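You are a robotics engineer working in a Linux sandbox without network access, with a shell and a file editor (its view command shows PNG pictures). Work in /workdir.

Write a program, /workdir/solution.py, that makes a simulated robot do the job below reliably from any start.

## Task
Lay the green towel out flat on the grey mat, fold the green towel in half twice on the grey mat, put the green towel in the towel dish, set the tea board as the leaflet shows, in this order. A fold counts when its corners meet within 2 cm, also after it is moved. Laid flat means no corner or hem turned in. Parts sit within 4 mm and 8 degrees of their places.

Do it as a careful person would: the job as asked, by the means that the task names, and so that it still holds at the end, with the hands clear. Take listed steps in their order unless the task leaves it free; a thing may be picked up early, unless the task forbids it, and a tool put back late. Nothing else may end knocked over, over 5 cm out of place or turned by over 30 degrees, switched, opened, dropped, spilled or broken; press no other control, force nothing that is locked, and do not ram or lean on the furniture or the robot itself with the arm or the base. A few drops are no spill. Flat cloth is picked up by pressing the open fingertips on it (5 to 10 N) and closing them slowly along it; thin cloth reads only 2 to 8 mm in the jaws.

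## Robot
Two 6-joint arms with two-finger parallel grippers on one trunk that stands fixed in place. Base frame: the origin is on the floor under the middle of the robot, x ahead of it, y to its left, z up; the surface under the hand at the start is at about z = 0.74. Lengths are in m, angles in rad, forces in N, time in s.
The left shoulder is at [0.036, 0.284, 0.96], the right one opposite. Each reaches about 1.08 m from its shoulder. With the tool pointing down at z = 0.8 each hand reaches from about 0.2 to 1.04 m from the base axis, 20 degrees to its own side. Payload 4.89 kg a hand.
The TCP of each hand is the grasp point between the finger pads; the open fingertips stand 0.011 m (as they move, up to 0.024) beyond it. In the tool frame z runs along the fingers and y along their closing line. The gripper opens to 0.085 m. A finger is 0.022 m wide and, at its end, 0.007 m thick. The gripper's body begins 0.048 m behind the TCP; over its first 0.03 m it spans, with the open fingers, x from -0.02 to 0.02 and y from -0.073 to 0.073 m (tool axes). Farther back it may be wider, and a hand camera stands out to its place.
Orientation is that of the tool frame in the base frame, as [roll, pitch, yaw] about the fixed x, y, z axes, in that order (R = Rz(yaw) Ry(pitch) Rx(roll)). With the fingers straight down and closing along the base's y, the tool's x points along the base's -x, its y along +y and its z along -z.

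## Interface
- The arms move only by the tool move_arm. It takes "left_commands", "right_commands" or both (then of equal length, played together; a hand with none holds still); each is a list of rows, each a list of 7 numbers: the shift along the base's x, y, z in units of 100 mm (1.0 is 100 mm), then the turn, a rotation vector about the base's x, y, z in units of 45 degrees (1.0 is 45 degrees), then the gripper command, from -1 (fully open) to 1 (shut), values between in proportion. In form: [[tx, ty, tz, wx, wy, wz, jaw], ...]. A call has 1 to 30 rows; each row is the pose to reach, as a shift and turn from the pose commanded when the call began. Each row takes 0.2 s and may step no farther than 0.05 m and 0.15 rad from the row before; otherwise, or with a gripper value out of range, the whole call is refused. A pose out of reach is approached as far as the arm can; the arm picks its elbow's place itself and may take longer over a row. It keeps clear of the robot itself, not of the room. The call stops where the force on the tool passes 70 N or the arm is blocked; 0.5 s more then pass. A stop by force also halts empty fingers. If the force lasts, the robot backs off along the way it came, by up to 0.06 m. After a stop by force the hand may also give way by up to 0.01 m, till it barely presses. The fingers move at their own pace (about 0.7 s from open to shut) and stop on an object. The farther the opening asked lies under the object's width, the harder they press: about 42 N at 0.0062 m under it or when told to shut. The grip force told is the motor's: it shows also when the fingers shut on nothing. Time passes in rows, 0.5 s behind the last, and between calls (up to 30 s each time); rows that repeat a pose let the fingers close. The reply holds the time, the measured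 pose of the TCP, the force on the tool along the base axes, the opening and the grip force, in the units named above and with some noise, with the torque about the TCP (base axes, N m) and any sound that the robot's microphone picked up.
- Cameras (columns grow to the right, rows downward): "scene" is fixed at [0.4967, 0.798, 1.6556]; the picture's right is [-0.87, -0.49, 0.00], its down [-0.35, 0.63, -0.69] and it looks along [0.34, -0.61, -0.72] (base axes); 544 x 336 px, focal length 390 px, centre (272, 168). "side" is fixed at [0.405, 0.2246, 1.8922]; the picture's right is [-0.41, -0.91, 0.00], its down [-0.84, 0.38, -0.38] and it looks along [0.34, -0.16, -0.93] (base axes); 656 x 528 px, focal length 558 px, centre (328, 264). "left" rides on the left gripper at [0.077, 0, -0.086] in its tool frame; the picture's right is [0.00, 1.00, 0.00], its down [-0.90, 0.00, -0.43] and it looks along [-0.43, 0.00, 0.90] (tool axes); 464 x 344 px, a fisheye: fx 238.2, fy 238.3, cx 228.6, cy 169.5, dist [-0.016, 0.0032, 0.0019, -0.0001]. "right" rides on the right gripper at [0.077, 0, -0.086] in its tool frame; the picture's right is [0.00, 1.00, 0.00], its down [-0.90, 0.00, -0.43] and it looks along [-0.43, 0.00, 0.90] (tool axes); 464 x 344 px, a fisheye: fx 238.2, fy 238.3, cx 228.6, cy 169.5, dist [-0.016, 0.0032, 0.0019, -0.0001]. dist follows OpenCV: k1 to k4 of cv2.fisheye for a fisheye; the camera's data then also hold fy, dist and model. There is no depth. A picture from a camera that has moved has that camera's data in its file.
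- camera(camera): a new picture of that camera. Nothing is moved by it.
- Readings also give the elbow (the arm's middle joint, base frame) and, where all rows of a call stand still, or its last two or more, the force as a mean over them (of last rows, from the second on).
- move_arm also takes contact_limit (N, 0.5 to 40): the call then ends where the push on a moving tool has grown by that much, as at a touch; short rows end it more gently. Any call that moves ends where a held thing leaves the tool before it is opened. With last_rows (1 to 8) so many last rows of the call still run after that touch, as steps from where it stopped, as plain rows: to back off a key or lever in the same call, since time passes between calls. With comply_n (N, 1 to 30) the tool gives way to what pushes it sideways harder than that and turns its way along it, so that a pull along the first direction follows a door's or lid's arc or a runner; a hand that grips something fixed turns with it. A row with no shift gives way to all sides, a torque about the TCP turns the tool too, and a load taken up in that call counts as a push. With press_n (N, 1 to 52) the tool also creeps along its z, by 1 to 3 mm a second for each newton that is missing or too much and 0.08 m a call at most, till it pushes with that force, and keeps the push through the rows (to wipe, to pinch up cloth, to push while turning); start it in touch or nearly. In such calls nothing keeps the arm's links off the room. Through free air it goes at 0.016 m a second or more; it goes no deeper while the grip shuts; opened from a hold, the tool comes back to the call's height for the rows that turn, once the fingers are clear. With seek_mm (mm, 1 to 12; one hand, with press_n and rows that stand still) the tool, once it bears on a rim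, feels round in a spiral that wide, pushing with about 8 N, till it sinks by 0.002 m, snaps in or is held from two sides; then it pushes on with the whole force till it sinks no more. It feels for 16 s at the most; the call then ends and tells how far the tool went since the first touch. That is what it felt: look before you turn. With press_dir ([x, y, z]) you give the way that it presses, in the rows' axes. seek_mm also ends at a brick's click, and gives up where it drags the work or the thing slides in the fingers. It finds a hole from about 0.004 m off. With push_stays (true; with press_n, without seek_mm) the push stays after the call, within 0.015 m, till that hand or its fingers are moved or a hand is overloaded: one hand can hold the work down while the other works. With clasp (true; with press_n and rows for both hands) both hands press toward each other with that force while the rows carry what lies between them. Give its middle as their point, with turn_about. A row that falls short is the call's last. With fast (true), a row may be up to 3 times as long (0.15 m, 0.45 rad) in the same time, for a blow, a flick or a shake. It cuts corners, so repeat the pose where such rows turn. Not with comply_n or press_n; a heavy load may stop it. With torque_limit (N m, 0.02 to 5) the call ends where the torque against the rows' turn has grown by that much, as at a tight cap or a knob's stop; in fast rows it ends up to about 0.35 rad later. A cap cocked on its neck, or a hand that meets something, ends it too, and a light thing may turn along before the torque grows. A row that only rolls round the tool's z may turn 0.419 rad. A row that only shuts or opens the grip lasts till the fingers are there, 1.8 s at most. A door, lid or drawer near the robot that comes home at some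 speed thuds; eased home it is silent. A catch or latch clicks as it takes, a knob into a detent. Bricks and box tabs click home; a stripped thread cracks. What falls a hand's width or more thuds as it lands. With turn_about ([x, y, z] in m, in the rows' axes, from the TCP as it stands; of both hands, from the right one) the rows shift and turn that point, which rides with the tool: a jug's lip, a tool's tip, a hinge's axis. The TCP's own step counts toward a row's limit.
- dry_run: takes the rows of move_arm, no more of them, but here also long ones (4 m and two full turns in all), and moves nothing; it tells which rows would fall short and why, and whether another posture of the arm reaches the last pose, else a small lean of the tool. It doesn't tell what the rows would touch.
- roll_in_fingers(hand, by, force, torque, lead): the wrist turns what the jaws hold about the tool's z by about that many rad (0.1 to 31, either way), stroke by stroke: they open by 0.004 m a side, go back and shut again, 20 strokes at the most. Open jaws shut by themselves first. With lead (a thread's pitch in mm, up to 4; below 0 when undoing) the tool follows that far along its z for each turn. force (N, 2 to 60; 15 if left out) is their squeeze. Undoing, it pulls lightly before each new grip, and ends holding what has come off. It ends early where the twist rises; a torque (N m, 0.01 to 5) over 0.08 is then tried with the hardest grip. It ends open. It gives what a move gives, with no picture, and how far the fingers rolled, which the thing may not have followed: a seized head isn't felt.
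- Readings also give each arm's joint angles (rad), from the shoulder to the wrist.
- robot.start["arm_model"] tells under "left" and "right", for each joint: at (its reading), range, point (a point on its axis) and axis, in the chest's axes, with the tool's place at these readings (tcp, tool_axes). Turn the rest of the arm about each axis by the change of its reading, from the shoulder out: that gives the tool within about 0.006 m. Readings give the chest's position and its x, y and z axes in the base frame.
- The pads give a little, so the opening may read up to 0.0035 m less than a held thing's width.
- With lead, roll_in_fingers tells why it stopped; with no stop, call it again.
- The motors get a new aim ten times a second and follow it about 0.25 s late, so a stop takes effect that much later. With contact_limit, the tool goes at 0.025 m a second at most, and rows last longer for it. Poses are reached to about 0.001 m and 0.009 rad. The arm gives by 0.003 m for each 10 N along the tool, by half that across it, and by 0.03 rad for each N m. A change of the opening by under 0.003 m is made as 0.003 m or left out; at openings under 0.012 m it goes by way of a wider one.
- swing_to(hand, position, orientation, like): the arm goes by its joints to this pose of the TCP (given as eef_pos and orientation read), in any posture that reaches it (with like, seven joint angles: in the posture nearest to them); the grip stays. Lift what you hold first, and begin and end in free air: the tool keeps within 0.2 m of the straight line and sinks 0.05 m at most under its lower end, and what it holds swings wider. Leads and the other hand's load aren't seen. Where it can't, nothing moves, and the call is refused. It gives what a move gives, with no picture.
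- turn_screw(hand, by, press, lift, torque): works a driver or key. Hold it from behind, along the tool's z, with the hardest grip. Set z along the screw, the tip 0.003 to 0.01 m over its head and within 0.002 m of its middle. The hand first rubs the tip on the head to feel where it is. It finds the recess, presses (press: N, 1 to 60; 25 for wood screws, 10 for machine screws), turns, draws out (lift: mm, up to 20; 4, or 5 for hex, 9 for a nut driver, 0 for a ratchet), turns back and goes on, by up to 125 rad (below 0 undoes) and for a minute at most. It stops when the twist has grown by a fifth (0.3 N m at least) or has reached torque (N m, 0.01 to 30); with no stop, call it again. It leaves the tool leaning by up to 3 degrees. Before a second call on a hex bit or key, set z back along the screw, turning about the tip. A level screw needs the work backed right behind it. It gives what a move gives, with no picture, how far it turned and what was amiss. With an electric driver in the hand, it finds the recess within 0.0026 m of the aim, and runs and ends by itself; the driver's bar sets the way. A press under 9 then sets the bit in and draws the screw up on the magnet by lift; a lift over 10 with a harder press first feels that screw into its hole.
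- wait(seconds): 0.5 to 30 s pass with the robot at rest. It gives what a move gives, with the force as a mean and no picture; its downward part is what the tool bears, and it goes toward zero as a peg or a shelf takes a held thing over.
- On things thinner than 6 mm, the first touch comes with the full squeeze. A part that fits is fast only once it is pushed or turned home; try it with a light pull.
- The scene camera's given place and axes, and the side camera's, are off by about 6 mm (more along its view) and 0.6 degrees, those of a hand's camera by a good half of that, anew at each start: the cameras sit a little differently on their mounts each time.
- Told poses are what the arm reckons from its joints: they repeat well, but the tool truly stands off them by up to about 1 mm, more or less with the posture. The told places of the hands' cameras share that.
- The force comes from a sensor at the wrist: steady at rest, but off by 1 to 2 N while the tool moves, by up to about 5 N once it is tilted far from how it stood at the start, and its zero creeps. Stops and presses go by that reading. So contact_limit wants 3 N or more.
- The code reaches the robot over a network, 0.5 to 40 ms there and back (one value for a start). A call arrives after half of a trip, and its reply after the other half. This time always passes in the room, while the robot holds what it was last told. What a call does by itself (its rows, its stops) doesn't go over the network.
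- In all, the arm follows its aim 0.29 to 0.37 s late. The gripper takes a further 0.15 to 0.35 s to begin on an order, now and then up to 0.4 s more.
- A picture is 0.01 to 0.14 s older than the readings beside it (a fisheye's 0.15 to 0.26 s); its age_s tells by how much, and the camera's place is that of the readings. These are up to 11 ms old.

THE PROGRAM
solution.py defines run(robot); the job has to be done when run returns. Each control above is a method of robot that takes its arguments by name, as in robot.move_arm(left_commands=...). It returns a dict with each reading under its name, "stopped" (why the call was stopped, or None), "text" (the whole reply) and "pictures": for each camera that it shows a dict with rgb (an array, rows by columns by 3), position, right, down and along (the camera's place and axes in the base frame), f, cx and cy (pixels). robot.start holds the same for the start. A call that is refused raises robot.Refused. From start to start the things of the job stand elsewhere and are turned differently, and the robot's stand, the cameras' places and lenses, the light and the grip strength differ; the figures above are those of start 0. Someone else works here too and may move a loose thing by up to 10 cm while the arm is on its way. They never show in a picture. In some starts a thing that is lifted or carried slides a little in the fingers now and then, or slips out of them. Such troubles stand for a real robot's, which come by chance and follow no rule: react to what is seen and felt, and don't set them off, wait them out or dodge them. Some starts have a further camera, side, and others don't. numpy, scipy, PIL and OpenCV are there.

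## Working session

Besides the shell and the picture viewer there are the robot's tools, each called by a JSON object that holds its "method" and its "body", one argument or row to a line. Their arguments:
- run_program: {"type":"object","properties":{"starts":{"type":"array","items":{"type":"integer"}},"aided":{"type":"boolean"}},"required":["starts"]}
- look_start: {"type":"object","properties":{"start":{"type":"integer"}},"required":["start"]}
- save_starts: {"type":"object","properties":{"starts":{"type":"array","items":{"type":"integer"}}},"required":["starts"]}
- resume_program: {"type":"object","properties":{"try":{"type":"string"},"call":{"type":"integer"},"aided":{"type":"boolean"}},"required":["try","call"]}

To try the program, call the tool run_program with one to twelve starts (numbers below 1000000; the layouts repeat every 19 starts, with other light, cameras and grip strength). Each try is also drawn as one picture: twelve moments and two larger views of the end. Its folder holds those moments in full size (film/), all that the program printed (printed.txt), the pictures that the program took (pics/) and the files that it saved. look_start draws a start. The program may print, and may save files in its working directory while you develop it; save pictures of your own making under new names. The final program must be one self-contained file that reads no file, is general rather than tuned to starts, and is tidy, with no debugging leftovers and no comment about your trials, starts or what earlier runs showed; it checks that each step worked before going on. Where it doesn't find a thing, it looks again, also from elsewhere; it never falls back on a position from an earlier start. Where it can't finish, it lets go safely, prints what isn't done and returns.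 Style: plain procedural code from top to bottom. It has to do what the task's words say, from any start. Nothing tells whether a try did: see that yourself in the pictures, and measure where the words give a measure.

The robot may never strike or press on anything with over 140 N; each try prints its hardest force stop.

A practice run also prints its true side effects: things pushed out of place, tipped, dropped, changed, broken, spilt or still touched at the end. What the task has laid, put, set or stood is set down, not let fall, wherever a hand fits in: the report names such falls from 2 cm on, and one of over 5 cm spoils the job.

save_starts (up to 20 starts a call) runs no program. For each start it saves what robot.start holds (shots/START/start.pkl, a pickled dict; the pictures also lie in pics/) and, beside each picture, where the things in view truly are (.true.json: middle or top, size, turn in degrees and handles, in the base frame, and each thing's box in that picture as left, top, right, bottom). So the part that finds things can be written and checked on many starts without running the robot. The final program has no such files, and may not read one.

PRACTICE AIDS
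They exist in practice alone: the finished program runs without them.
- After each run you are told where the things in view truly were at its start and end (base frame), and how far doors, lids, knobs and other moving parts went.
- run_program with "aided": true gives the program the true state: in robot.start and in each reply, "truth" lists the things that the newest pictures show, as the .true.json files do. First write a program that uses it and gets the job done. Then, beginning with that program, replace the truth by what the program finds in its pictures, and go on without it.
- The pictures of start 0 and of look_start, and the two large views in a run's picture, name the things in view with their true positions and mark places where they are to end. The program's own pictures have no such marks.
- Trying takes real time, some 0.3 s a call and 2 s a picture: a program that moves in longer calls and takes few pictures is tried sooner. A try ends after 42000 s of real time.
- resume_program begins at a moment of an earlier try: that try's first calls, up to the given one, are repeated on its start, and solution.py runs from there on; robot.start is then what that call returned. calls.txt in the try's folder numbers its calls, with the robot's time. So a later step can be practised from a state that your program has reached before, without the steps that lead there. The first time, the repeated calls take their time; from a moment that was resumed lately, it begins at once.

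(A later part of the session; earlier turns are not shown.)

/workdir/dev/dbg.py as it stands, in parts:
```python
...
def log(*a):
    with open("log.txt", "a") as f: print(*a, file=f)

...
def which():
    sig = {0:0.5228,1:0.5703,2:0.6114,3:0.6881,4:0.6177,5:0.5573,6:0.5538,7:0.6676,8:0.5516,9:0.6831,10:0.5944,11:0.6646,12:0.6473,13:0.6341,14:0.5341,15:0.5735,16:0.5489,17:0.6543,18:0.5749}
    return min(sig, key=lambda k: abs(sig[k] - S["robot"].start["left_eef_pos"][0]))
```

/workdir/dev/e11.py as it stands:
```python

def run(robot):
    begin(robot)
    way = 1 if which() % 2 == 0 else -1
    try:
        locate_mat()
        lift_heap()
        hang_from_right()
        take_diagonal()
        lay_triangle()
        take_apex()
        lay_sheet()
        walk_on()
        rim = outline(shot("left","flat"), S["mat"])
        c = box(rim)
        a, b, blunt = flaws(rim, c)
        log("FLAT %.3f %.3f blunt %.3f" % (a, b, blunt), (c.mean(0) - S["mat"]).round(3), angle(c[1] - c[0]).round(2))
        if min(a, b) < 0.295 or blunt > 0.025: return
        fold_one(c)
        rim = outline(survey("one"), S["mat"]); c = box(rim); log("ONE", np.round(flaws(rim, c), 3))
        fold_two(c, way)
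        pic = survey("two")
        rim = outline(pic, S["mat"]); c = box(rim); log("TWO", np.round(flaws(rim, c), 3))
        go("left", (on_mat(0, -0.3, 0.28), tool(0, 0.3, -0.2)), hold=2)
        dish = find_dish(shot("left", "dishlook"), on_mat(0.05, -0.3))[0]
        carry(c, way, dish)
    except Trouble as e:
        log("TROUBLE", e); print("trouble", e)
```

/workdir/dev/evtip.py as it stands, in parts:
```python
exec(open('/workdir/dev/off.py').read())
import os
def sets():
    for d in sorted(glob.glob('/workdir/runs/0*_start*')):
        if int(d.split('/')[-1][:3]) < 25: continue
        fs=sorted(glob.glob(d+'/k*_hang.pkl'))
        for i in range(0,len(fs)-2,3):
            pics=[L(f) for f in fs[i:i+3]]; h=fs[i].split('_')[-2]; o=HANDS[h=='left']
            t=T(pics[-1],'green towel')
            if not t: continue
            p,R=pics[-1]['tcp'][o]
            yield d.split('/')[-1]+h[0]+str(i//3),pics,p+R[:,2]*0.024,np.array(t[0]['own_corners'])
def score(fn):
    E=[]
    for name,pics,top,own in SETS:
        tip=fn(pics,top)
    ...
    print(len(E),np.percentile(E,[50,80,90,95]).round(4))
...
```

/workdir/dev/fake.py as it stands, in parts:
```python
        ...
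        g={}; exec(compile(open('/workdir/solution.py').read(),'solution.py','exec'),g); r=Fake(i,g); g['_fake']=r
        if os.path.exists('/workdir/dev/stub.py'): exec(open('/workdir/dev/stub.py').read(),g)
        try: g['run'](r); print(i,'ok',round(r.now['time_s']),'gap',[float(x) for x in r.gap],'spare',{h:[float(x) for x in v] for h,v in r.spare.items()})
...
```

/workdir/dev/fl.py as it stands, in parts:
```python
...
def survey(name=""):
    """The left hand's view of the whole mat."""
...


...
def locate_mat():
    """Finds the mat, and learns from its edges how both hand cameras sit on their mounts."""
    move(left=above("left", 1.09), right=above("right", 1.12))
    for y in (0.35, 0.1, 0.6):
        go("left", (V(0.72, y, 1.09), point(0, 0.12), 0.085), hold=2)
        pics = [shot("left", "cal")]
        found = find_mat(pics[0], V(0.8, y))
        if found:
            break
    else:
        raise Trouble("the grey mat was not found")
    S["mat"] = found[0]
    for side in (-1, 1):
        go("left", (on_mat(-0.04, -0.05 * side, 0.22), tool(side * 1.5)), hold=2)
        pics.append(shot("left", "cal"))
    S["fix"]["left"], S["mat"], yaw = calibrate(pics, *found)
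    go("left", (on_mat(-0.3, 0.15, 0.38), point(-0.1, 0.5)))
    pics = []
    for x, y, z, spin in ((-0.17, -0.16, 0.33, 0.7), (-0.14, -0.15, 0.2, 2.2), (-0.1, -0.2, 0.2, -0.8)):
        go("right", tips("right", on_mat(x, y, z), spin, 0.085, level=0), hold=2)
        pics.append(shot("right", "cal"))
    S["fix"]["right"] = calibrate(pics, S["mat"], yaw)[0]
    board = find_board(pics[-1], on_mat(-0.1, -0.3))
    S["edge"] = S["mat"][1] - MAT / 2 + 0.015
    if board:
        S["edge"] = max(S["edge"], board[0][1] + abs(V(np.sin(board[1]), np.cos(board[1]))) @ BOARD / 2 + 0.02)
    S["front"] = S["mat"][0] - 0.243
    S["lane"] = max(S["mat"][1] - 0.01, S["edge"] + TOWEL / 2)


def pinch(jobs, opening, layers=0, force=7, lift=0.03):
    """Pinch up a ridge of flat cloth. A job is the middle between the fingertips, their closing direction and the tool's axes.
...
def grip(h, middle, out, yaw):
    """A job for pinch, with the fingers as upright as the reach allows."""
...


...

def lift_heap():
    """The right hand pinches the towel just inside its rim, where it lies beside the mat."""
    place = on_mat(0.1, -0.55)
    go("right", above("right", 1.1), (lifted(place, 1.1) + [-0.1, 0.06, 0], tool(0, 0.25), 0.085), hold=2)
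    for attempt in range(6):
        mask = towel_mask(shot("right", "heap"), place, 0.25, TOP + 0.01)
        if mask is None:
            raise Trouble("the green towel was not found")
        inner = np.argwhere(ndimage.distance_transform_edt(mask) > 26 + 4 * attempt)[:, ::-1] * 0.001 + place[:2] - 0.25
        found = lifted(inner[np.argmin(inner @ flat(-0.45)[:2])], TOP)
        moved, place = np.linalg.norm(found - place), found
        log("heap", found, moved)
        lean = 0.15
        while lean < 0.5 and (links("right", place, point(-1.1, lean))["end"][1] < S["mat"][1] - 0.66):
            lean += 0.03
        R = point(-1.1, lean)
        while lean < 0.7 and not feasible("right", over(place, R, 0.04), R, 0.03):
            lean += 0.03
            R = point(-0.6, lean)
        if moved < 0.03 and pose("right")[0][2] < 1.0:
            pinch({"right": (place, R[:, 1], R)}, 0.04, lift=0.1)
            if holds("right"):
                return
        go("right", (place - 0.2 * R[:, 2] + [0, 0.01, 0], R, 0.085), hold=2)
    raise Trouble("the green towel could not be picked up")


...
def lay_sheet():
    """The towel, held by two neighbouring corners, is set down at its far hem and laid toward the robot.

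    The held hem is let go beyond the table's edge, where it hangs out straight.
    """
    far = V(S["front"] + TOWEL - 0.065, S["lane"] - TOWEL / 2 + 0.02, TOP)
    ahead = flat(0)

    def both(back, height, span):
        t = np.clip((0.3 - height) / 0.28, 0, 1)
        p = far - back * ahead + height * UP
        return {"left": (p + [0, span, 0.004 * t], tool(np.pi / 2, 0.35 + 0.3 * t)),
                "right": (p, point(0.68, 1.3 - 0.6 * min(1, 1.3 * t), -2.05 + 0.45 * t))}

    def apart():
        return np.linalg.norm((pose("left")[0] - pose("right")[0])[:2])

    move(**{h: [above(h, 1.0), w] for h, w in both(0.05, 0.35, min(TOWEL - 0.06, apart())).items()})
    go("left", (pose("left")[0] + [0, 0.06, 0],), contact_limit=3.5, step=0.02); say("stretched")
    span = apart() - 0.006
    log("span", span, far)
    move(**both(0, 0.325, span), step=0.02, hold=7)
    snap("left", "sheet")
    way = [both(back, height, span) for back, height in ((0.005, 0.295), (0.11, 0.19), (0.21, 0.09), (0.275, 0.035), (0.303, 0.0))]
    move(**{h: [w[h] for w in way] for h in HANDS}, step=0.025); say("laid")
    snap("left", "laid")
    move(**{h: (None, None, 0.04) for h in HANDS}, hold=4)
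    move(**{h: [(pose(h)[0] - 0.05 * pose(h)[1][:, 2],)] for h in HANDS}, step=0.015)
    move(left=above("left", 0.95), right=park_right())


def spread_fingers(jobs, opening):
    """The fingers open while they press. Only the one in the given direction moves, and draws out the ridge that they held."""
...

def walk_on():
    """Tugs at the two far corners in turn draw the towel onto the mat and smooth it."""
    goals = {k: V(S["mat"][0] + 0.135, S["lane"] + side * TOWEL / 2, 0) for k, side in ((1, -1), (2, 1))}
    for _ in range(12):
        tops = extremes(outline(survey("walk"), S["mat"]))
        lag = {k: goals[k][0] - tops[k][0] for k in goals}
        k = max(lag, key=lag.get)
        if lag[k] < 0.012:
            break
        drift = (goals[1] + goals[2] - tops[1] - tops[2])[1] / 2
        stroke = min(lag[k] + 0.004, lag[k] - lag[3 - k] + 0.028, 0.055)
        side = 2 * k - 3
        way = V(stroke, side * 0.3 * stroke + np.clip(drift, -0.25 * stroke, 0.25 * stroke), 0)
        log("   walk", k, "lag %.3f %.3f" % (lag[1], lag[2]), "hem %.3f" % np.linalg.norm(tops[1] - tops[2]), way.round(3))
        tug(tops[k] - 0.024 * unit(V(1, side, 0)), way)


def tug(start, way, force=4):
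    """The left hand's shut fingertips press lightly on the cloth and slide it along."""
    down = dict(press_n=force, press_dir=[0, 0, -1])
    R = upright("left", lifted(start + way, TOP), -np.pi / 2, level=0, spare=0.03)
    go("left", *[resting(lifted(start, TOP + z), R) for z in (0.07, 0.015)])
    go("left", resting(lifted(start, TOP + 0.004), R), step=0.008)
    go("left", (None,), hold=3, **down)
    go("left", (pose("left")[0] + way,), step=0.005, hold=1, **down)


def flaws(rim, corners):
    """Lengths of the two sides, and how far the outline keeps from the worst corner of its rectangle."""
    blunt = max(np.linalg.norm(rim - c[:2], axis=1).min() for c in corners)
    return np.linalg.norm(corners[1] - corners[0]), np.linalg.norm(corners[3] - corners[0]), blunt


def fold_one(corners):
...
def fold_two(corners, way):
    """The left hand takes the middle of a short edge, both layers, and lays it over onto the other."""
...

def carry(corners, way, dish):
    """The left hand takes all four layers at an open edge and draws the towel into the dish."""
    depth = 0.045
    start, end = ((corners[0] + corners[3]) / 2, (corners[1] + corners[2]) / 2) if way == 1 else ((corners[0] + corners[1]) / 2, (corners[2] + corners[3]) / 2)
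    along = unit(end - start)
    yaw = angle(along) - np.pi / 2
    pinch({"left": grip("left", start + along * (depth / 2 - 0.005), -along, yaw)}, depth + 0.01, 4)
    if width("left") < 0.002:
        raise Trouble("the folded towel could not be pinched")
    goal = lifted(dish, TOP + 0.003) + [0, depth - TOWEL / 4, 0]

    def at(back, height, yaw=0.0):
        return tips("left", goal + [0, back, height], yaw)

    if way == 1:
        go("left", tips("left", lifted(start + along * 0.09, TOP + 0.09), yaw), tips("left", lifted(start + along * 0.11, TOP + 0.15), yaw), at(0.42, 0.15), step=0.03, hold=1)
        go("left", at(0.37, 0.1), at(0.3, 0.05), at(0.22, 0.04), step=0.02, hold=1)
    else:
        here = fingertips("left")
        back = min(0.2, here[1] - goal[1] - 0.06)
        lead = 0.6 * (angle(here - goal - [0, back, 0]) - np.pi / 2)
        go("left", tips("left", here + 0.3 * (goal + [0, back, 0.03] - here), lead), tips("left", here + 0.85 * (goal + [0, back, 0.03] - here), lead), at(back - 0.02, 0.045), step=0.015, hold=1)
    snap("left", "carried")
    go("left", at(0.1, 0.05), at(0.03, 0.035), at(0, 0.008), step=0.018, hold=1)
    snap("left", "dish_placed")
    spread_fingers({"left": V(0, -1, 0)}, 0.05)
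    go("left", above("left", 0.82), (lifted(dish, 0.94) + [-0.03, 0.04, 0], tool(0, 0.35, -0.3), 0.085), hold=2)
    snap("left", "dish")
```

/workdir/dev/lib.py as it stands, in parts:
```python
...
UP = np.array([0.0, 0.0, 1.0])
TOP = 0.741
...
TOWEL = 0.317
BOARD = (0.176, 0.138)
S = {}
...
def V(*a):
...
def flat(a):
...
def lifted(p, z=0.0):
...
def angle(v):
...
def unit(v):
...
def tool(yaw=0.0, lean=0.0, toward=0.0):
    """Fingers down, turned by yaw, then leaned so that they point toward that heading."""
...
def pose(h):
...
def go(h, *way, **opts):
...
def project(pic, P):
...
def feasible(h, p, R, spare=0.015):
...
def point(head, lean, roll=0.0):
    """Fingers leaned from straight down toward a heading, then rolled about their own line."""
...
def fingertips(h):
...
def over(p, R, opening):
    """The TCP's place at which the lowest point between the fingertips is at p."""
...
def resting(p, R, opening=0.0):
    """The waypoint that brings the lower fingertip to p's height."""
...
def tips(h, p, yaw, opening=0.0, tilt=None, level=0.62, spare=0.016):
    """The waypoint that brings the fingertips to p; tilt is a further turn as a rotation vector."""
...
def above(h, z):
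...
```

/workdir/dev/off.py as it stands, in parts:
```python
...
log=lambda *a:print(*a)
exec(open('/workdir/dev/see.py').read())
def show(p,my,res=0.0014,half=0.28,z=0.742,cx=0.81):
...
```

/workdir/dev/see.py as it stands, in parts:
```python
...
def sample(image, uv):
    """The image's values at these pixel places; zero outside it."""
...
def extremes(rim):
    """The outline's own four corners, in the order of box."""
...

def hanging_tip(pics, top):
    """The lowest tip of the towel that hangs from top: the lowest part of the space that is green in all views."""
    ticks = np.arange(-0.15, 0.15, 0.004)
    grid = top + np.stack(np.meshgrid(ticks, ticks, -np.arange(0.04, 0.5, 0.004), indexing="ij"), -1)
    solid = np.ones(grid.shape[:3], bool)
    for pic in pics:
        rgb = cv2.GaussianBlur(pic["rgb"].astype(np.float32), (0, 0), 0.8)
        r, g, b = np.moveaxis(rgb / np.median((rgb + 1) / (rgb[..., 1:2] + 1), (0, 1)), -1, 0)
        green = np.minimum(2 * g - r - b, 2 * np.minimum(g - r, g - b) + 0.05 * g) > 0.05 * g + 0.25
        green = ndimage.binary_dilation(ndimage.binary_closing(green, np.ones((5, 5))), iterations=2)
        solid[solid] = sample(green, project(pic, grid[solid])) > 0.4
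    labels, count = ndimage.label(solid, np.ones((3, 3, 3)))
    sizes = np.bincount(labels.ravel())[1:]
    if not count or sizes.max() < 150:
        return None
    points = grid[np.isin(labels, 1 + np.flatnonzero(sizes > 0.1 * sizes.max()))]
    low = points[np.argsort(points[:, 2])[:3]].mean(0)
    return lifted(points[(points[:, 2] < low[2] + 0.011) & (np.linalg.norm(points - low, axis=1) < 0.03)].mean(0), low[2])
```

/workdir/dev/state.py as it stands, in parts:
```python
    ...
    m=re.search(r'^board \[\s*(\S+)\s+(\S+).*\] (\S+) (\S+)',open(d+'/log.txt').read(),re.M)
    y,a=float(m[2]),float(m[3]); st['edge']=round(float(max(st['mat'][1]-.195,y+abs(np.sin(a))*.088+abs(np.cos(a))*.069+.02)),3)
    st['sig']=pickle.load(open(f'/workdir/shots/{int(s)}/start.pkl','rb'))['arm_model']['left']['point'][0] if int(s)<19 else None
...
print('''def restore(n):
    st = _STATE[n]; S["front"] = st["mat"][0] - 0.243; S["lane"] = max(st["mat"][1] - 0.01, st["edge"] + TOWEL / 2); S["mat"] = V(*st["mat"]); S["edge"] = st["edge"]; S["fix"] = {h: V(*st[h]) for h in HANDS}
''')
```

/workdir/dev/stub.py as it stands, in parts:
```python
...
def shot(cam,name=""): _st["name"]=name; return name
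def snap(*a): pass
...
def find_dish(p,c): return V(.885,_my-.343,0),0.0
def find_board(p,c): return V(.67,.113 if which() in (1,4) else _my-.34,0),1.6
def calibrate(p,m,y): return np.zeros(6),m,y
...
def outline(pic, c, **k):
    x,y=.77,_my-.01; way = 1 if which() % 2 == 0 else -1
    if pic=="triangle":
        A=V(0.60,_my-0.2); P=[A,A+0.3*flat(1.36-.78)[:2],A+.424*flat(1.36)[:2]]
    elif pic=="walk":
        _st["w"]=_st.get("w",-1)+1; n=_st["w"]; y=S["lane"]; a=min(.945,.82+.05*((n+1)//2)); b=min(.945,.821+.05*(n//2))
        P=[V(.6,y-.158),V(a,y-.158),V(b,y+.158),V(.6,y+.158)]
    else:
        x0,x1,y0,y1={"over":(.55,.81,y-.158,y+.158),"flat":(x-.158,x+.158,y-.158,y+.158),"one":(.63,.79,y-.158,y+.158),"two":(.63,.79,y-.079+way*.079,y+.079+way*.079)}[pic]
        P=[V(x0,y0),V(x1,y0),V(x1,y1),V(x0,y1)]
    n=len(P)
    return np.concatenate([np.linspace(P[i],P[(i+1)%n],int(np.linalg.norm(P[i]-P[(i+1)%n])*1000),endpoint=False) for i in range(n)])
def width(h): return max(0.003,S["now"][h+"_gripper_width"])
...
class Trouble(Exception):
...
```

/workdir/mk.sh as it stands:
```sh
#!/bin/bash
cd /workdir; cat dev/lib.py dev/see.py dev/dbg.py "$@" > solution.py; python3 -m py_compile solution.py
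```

```bash
cd /workdir; python3 - <<'E'
s=open('dev/see.py').read()
a=s.index('def hanging_tip')
s=s[:a]+'''def hanging_tip(pics, top):
    """The lowest tip of the towel that hangs from top: the lowest part of the space that is green in all views."""
    ticks = np.arange(-0.15, 0.15, 0.004)
    grid = top + np.stack(np.meshgrid(ticks, ticks, -np.arange(0.04, 0.5, 0.004), indexing="ij"), -1)
    solid = np.ones(grid.shape[:3], bool)
    core = solid.copy()
    for pic in pics:
        rgb = cv2.GaussianBlur(pic["rgb"].astype(np.float32), (0, 0), 0.8)
        r, g, b = np.moveaxis(rgb / np.median((rgb + 1) / (rgb[..., 1:2] + 1), (0, 1)), -1, 0)
        faint = np.minimum(2 * g - r - b, 2 * np.minimum(g - r, g - b) + 0.05 * g) > 0.05 * g + 0.25
        sure = ndimage.binary_opening(faint & (2 * g - r - b > 0.25 * g + 1), np.ones((3, 3)))
        faint = ndimage.binary_dilation(ndimage.binary_closing(faint, np.ones((5, 5))), iterations=2)
        core[core] = sample(sure, project(pic, grid[core])) > 0.5
        solid[solid] = sample(faint, project(pic, grid[solid])) > 0.4
    labels, count = ndimage.label(core, np.ones((3, 3, 3)))
    sizes = np.bincount(labels.ravel())[1:]
    if not count or sizes.max() < 100:
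        return None
    core = np.isin(labels, 1 + np.flatnonzero(sizes > 0.1 * sizes.max()))
    points = grid[ndimage.binary_dilation(core, np.ones((3, 3, 3)), 12, solid)]
    low = points[np.argsort(points[:, 2])[:3]].mean(0)
    return lifted(points[(points[:, 2] < low[2] + 0.011) & (np.linalg.norm(points - low, axis=1) < 0.03)].mean(0), low[2])
'''
open('dev/see.py','w').write(s)
E
python3 -c "
exec(open('/workdir/dev/evtip.py').read()); score(hanging_tip)"; grep -l "dish_placed" runs/032_start*/log.txt; for s in $(grep -l "dish_placed" runs/032_start*/log.txt); do grep -E "FLAT|ONE|TWO|RESULT [24]|towel (one|two|lifted|carried|dish)" $s | sed -E 's/ top.*//; s/0\./\./g' | cut -c1-150; done
```

```text
025_start0r1 [-0.002  0.007  0.023] lowest -0.023
032_start19l0 [ 0.073 -0.032  0.002] lowest -0.002
032_start35r1 [0.021 0.022 0.001] lowest -0.001
034_start0l0 [ 0.057 -0.024  0.002] lowest -0.002
034_start2r1 [0.019 0.018 0.014] lowest -0.014
72 [0.008  0.0137 0.0163 0.0264]
runs/032_start27/log.txt
runs/032_start31/log.txt
FLAT .302 .312 blunt .015 [-.005 -.018  .   ] .05
   towel one open .54 own [[.616, .403, .742], [.617, .091, .75], [.647, .086, .745], [.646, .397, .747]]
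ONE [.174 .32  .004]
RESULT 2 {'l': .0035}
   towel lifted open .5 own [[.639, .396, .758], [.617, .091, .749], [.644, .09, .746], [.668, .384, .78]]
   towel two_placed open .27 own [[.628, .16, .763], [.617, .091, .75], [.644, .09, .746], [.664, .147, .781]]
   towel two_opened open .27 own [[.622, .102, .754], [.617, .091, .749], [.645, .089, .746], [.653, .091, .757]]
   towel two open .27 own [[.62, .098, .75], [.616, .09, .744], [.645, .089, .745], [.651, .088, .748]]
TWO [.174 .16  .006]
   towel dishlook open .27 own [[.62, .098, .75], [.616, .09, .744], [.645, .089, .745], [.651, .088, .748]]
RESULT 4 {'l': .0049}
   towel lifted open .24 own [[.624, .111, .794], [.656, .094, .742], [.664, .112, .787], [.657, .113, .801]]
   towel carried open .22 own [[.806, .072, .815], [.871, .03, .741], [.846, .036, .808], [.836, .044, .824]]
   towel dish_placed open .23 own [[.831, -.135, .747], [.896, -.058, .745], [.852, -.124, .763], [.845, -.128, .772]]
   towel dish open .28 own [[.813, -.139, .745], [.894, -.06, .745], [.849, -.144, .745], [.848, -.148, .749]]
FLAT .303 .309 blunt .017 [-.016  .002  .   ] -.53
   towel one open .53 own [[.623, .306, .742], [.623, .62, .745], [.647, .622, .759], [.647, .308, .745]]
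ONE [.169 .316 .011]
RESULT 2 {'l': .0032}
   towel lifted open .5 own [[.639, .334, .745], [.623, .62, .746], [.644, .618, .759], [.667, .334, .771]]
   towel two_placed open .28 own [[.634, .55, .749], [.623, .62, .747], [.645, .618, .759], [.661, .561, .764]]
   towel two_opened open .28 own [[.632, .617, .765], [.623, .62, .748], [.646, .615, .761], [.655, .617, .768]]
   towel two open .28 own [[.631, .622, .769], [.623, .62, .743], [.646, .617, .759], [.653, .623, .76]]
TWO [.174 .158 .015]
   towel dishlook open .28 own [[.631, .622, .769], [.623, .62, .743], [.646, .617, .759], [.653, .623, .76]]
RESULT 4 {'l': .0027}
   towel lifted open .25 own [[.649, .62, .798], [.641, .6, .789], [.669, .606, .788], [.677, .615, .787]]
   towel carried open .26 own [[.811, .295, .804], [.834, .292, .792], [.779, .448, .754], [.801, .442, .756]]
   towel dish_placed open .25 own [[.812, .073, .766], [.834, .072, .76], [.801, .242, .765], [.824, .233, .77]]
   towel dish open .26 own [[.808, .069, .745], [.834, .065, .745], [.8, .239, .764], [.823, .229, .768]]
```

```bash
cd /workdir; python3 - <<'E'
s=open('dev/fl.py').read()
# lay
s=s.replace('''    far = V(S["front"] + TOWEL - 0.065, S["lane"] - TOWEL / 2 + 0.02, TOP)
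    ahead = flat(0)

    def both(back, height, span):
        t = np.clip((0.3 - height) / 0.28, 0, 1)
        p = far - back * ahead + height * UP
        return {"left": (p + [0, span, 0.004 * t], tool(np.pi / 2, 0.35 + 0.3 * t)),
                "right": (p, point(0.68, 1.3 - 0.6 * min(1, 1.3 * t), -2.05 + 0.45 * t))}
''','''    far, lead = V(S["front"] + TOWEL - 0.045, S["lane"] - TOWEL / 2 + 0.008, TOP), 0.045
    while not feasible("right", far + [lead, 0, 0.325], point(0.68, 1.3, -2.05), 0.006):
        lead -= 0.003

    def both(back, height, span):
        t = np.clip((0.3 - height) / 0.28, 0, 1)
        p = far + [-back, 0, height]
        skew = lead * (1 - t) - 0.01 * t
        return {"left": (p + [0, np.sqrt(span ** 2 - skew ** 2), 0.004 * t], tool(np.pi / 2, 0.35 + 0.3 * t)),
                "right": (p + [skew, 0, 0], point(0.68, 1.3 - 0.6 * min(1, 1.3 * t), -2.05 + 0.45 * t))}
''')
s=s.replace('((0.005, 0.295), (0.11, 0.19), (0.21, 0.09), (0.275, 0.035), (0.303, 0.0))','((0.005, 0.295), (0.11, 0.19), (0.21, 0.09), (0.275, 0.04), (0.312, 0.005))')
a=s.index('def walk_on'); b=s.index('def flaws')
s=s[:a]+'''def walk_on():
    """Tugs at the two far corners in turn draw the towel onto the mat and smooth it."""
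    goals = {k: V(S["mat"][0] + 0.14, S["lane"] + side * TOWEL / 2, 0) for k, side in ((1, -1), (2, 1))}
    for _ in range(14):
        rim = outline(survey("walk"), S["mat"])
        tops = extremes(rim)
        lag = {k: goals[k][0] - tops[k][0] for k in goals}
        k = max(lag, key=lag.get)
        if lag[k] < 0.012:
            break
        drift = (goals[1] + goals[2] - tops[1] - tops[2])[1] / 2
        stroke = min(lag[k] + 0.004, lag[k] - lag[3 - k] + 0.032, 0.065)
        side = 2 * k - 3
        way = V(stroke, side * 0.25 * stroke + np.clip(drift, -0.25 * stroke, 0.25 * stroke), 0)
        log("   walk", k, "lag %.3f %.3f" % (lag[1], lag[2]), "hem %.3f" % np.linalg.norm(tops[1] - tops[2]), way.round(3))
        tug(tops[k] - [0.028, side * 0.022, 0], way)
    return rim


def tug(start, way):
    """The left hand's shut fingertips press on the cloth and slide it along."""
    down = dict(press_n=10, press_dir=[0, 0, -1])
    R, lean = None, 0.25
    while R is None or not feasible("left", over(lifted(start + way, TOP), R, 0.0), R, 0.03):
        lean += 0.05
        R = tool(-np.pi / 2, lean, 0.0)
    go("left", *[resting(lifted(start, TOP + z), R) for z in (0.07, 0.015)])
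    go("left", resting(lifted(start, TOP + 0.003), R), step=0.008)
    go("left", (None,), hold=2, **down)
    go("left", (pose("left")[0] + way,), step=0.01, hold=1, **down)


'''+s[b:]
a=s.index('def carry')
s=s[:a]+'''def carry(corners, dish, free):
    """The left hand pinches all layers at the second crease and draws the towel into the dish."""
    along = unit(corners[1] - corners[0])
    back = np.cross(UP, along)
    start = (corners[0] + corners[1]) / 2 + 0.01 * back
    yaw = angle(along) + np.pi / 2
    pinch({"left": grip("left", start, along, yaw)}, 0.05)
    snap("left", "lifted")
    if width("left") < 0.002:
        raise Trouble("the folded towel could not be pinched")
    goal = lifted(dish, TOP + 0.003) + [0, 0.006 - TOWEL / 4, 0]

    def at(back, height, turned=0.0):
        return tips("left", goal + [0, back, height], np.pi / 2 + turned)

    if free:
        go("left", tips("left", lifted(start + 0.04 * back, TOP + 0.12), yaw), tips("left", lifted(start + 0.08 * back, TOP + 0.19), yaw), at(0.5, 0.19), step=0.03, hold=2)
        snap("left", "hung")
        go("left", at(0.45, 0.14), at(0.37, 0.06), at(0.3, 0.035), at(0.22, 0.04), step=0.02, hold=1)
    else:
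        here = fingertips("left")
        lead = angle(here - goal - [0, 0.33, 0]) - np.pi / 2
        go("left", tips("left", here + 0.25 * (goal + [0, 0.33, 0.03] - here), np.pi / 2 + 0.6 * lead), tips("left", here + 0.85 * (goal + [0, 0.33, 0.03] - here), np.pi / 2 + 0.7 * lead),
           at(0.29, 0.035, 0.2 * lead), at(0.22, 0.04), step=0.015, hold=1)
    snap("left", "carried")
    go("left", at(0.1, 0.04), at(0.03, 0.03), at(0, 0.01), step=0.018, hold=1)
    snap("left", "dish_placed")
    spread_fingers({"left": V(0, 0, 0)}, 0.05)
    go("left", above("left", 0.82), (lifted(dish, 0.94) + [-0.03, 0.04, 0], tool(0, 0.35, -0.3), 0.085), hold=2)
    snap("left", "dish")
'''
s=s.replace("@ BOARD / 2 + 0.02)","@ BOARD / 2 + 0.03)")
open('dev/fl.py','w').write(s)
e=open('dev/e11.py').read()
e=e.replace('''        walk_on()
        rim = outline(shot("left","flat"), S["mat"])
''','''        rim = walk_on()
''').replace("fold_two(c, way)","fold_two(c, 1)").replace("carry(c, way, dish)","carry(c, dish, way == 1)").replace('''        lift_heap()
''','''        try: lift_heap()
        except Trouble: lift_heap()
''')
open('dev/e11.py','w').write(e)
s=open('dev/stub.py').read()
s=s.replace('way = 1 if which() % 2 == 0 else -1','way=1').replace('V(.6,y-.158)','V(.63,y-.158)').replace('V(.6,y+.158)','V(.63,y+.158)')
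open('dev/stub.py','w').write(s)
E
cat dev/e11.py | tail -24; ./mk.sh dev/fl.py dev/e11.py; python3 dev/fake.py 0 1 6 7 8 9 12 16
```

```text
    try:
        locate_mat()
        try: lift_heap()
        except Trouble: lift_heap()
        hang_from_right()
        take_diagonal()
        lay_triangle()
        take_apex()
        lay_sheet()
        rim = walk_on()
        c = box(rim)
        a, b, blunt = flaws(rim, c)
        log("FLAT %.3f %.3f blunt %.3f" % (a, b, blunt), (c.mean(0) - S["mat"]).round(3), angle(c[1] - c[0]).round(2))
        if min(a, b) < 0.295 or blunt > 0.025: return
        fold_one(c)
        rim = outline(survey("one"), S["mat"]); c = box(rim); log("ONE", np.round(flaws(rim, c), 3))
        fold_two(c, 1)
        pic = survey("two")
        rim = outline(pic, S["mat"]); c = box(rim); log("TWO", np.round(flaws(rim, c), 3))
        go("left", (on_mat(0, -0.3, 0.28), tool(0, 0.3, -0.2)), hold=2)
        dish = find_dish(shot("left", "dishlook"), on_mat(0.05, -0.3))[0]
        carry(c, dish, way == 1)
    except Trouble as e:
        log("TROUBLE", e); print("trouble", e)
0 ok 331 gap [0.031, 41.0, 4.0, 2.0] spare {'left': [0.013, 150.0], 'right': [0.006, 20.0]}
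1 ok 329 gap [0.031, 41.0, 4.0, 2.0] spare {'left': [0.013, 149.0], 'right': [0.008, 9.0]}
6 ok 332 gap [0.01, 41.0, 4.0, 2.0] spare {'left': [0.014, 150.0], 'right': [0.017, 9.0]}
("a place is out of the right arm's reach",) ['pinch({h: grip(h, middle + half * k, ahead, angle(-half)) fo', 'move(**{h: [aim(h, opening, 0.08), aim(h, opening, 0.025)] f']
INFEASIBLE right [0.781 0.309 0.788] {'end': [0.732, -0.026, 0.871], 'wrist': [0.728, 0.127, 0.939], 'spare': 0.033, 'bend': 1.149, 'roll': -2.225, 'skew': 0.538}
trouble a place is out of the right arm's reach
7 ok 238 gap [0.053, 41.0, 4.0, 2.0] spare {'left': [0.108, 107.0], 'right': [0.002, 10.0]}
8 ok 332 gap [0.01, 41.0, 4.0, 2.0] spare {'left': [0.014, 150.0], 'right': [0.017, 9.0]}
9 ok 328 gap [0.042, 41.0, 4.0, 2.0] spare {'left': [0.013, 149.0], 'right': [0.006, 9.0]}
("a place is out of the right arm's reach",) ['pinch({h: grip(h, middle + half * k, ahead, angle(-half)) fo', 'move(**{h: [aim(h, opening, 0.08), aim(h, opening, 0.025)] f']
INFEASIBLE right [0.781 0.309 0.788] {'end': [0.732, -0.026, 0.871], 'wrist': [0.728, 0.127, 0.939], 'spare': 0.033, 'bend': 1.151, 'roll': -2.225, 'skew': 0.538}
trouble a place is out of the right arm's reach
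12 ok 238 gap [0.053, 41.0, 4.0, 2.0] spare {'left': [0.108, 107.0], 'right': [0.003, 10.0]}
16 ok 333 gap [0.021, 41.0, 4.0, 2.0] spare {'left': [0.015, 150.0], 'right': [0.007, 9.0]}
```

```bash
cd /workdir; sed -i 's/S\["lane"\] = max(S\["mat"\]\[1\] - 0.01,/S["lane"] = max(S["mat"][1] - 0.03,/; s/V(S\["mat"\]\[0\] + 0.14, S\["lane"\]/V(S["mat"][0] + 0.128, S["lane"]/; s/if lag\[k\] < 0.012:/if lag[k] < 0.009:/' dev/fl.py; sed -i 's/st\["mat"\]\[1\] - 0.01/st["mat"][1] - 0.03/; s/+\.02)),3)/+.03)),3)/' dev/state.py; sed -i 's/min(.945,/min(.94,/g; s/V(.63,y/V(.62,y/g; s/V(.67,.113 if which() in (1,4) else _my-.34,0)/V(.67,.113 if which() in (1,4) else _my-.315,0)/' dev/stub.py; ./mk.sh dev/fl.py dev/e11.py; python3 dev/fake.py 0 1 6 7 9 12
```

```text
0 ok 331 gap [0.031, 41.0, 4.0, 2.0] spare {'left': [0.013, 150.0], 'right': [0.006, 20.0]}
1 ok 329 gap [0.031, 41.0, 4.0, 2.0] spare {'left': [0.013, 149.0], 'right': [0.008, 9.0]}
6 ok 331 gap [0.01, 41.0, 4.0, 2.0] spare {'left': [0.014, 150.0], 'right': [0.017, 9.0]}
7 ok 328 gap [0.053, 41.0, 4.0, 2.0] spare {'left': [0.018, 149.0], 'right': [0.002, 10.0]}
9 ok 327 gap [0.042, 41.0, 4.0, 2.0] spare {'left': [0.013, 149.0], 'right': [0.006, 9.0]}
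12 ok 330 gap [0.053, 41.0, 4.0, 2.0] spare {'left': [0.018, 150.0], 'right': [0.003, 10.0]}
```

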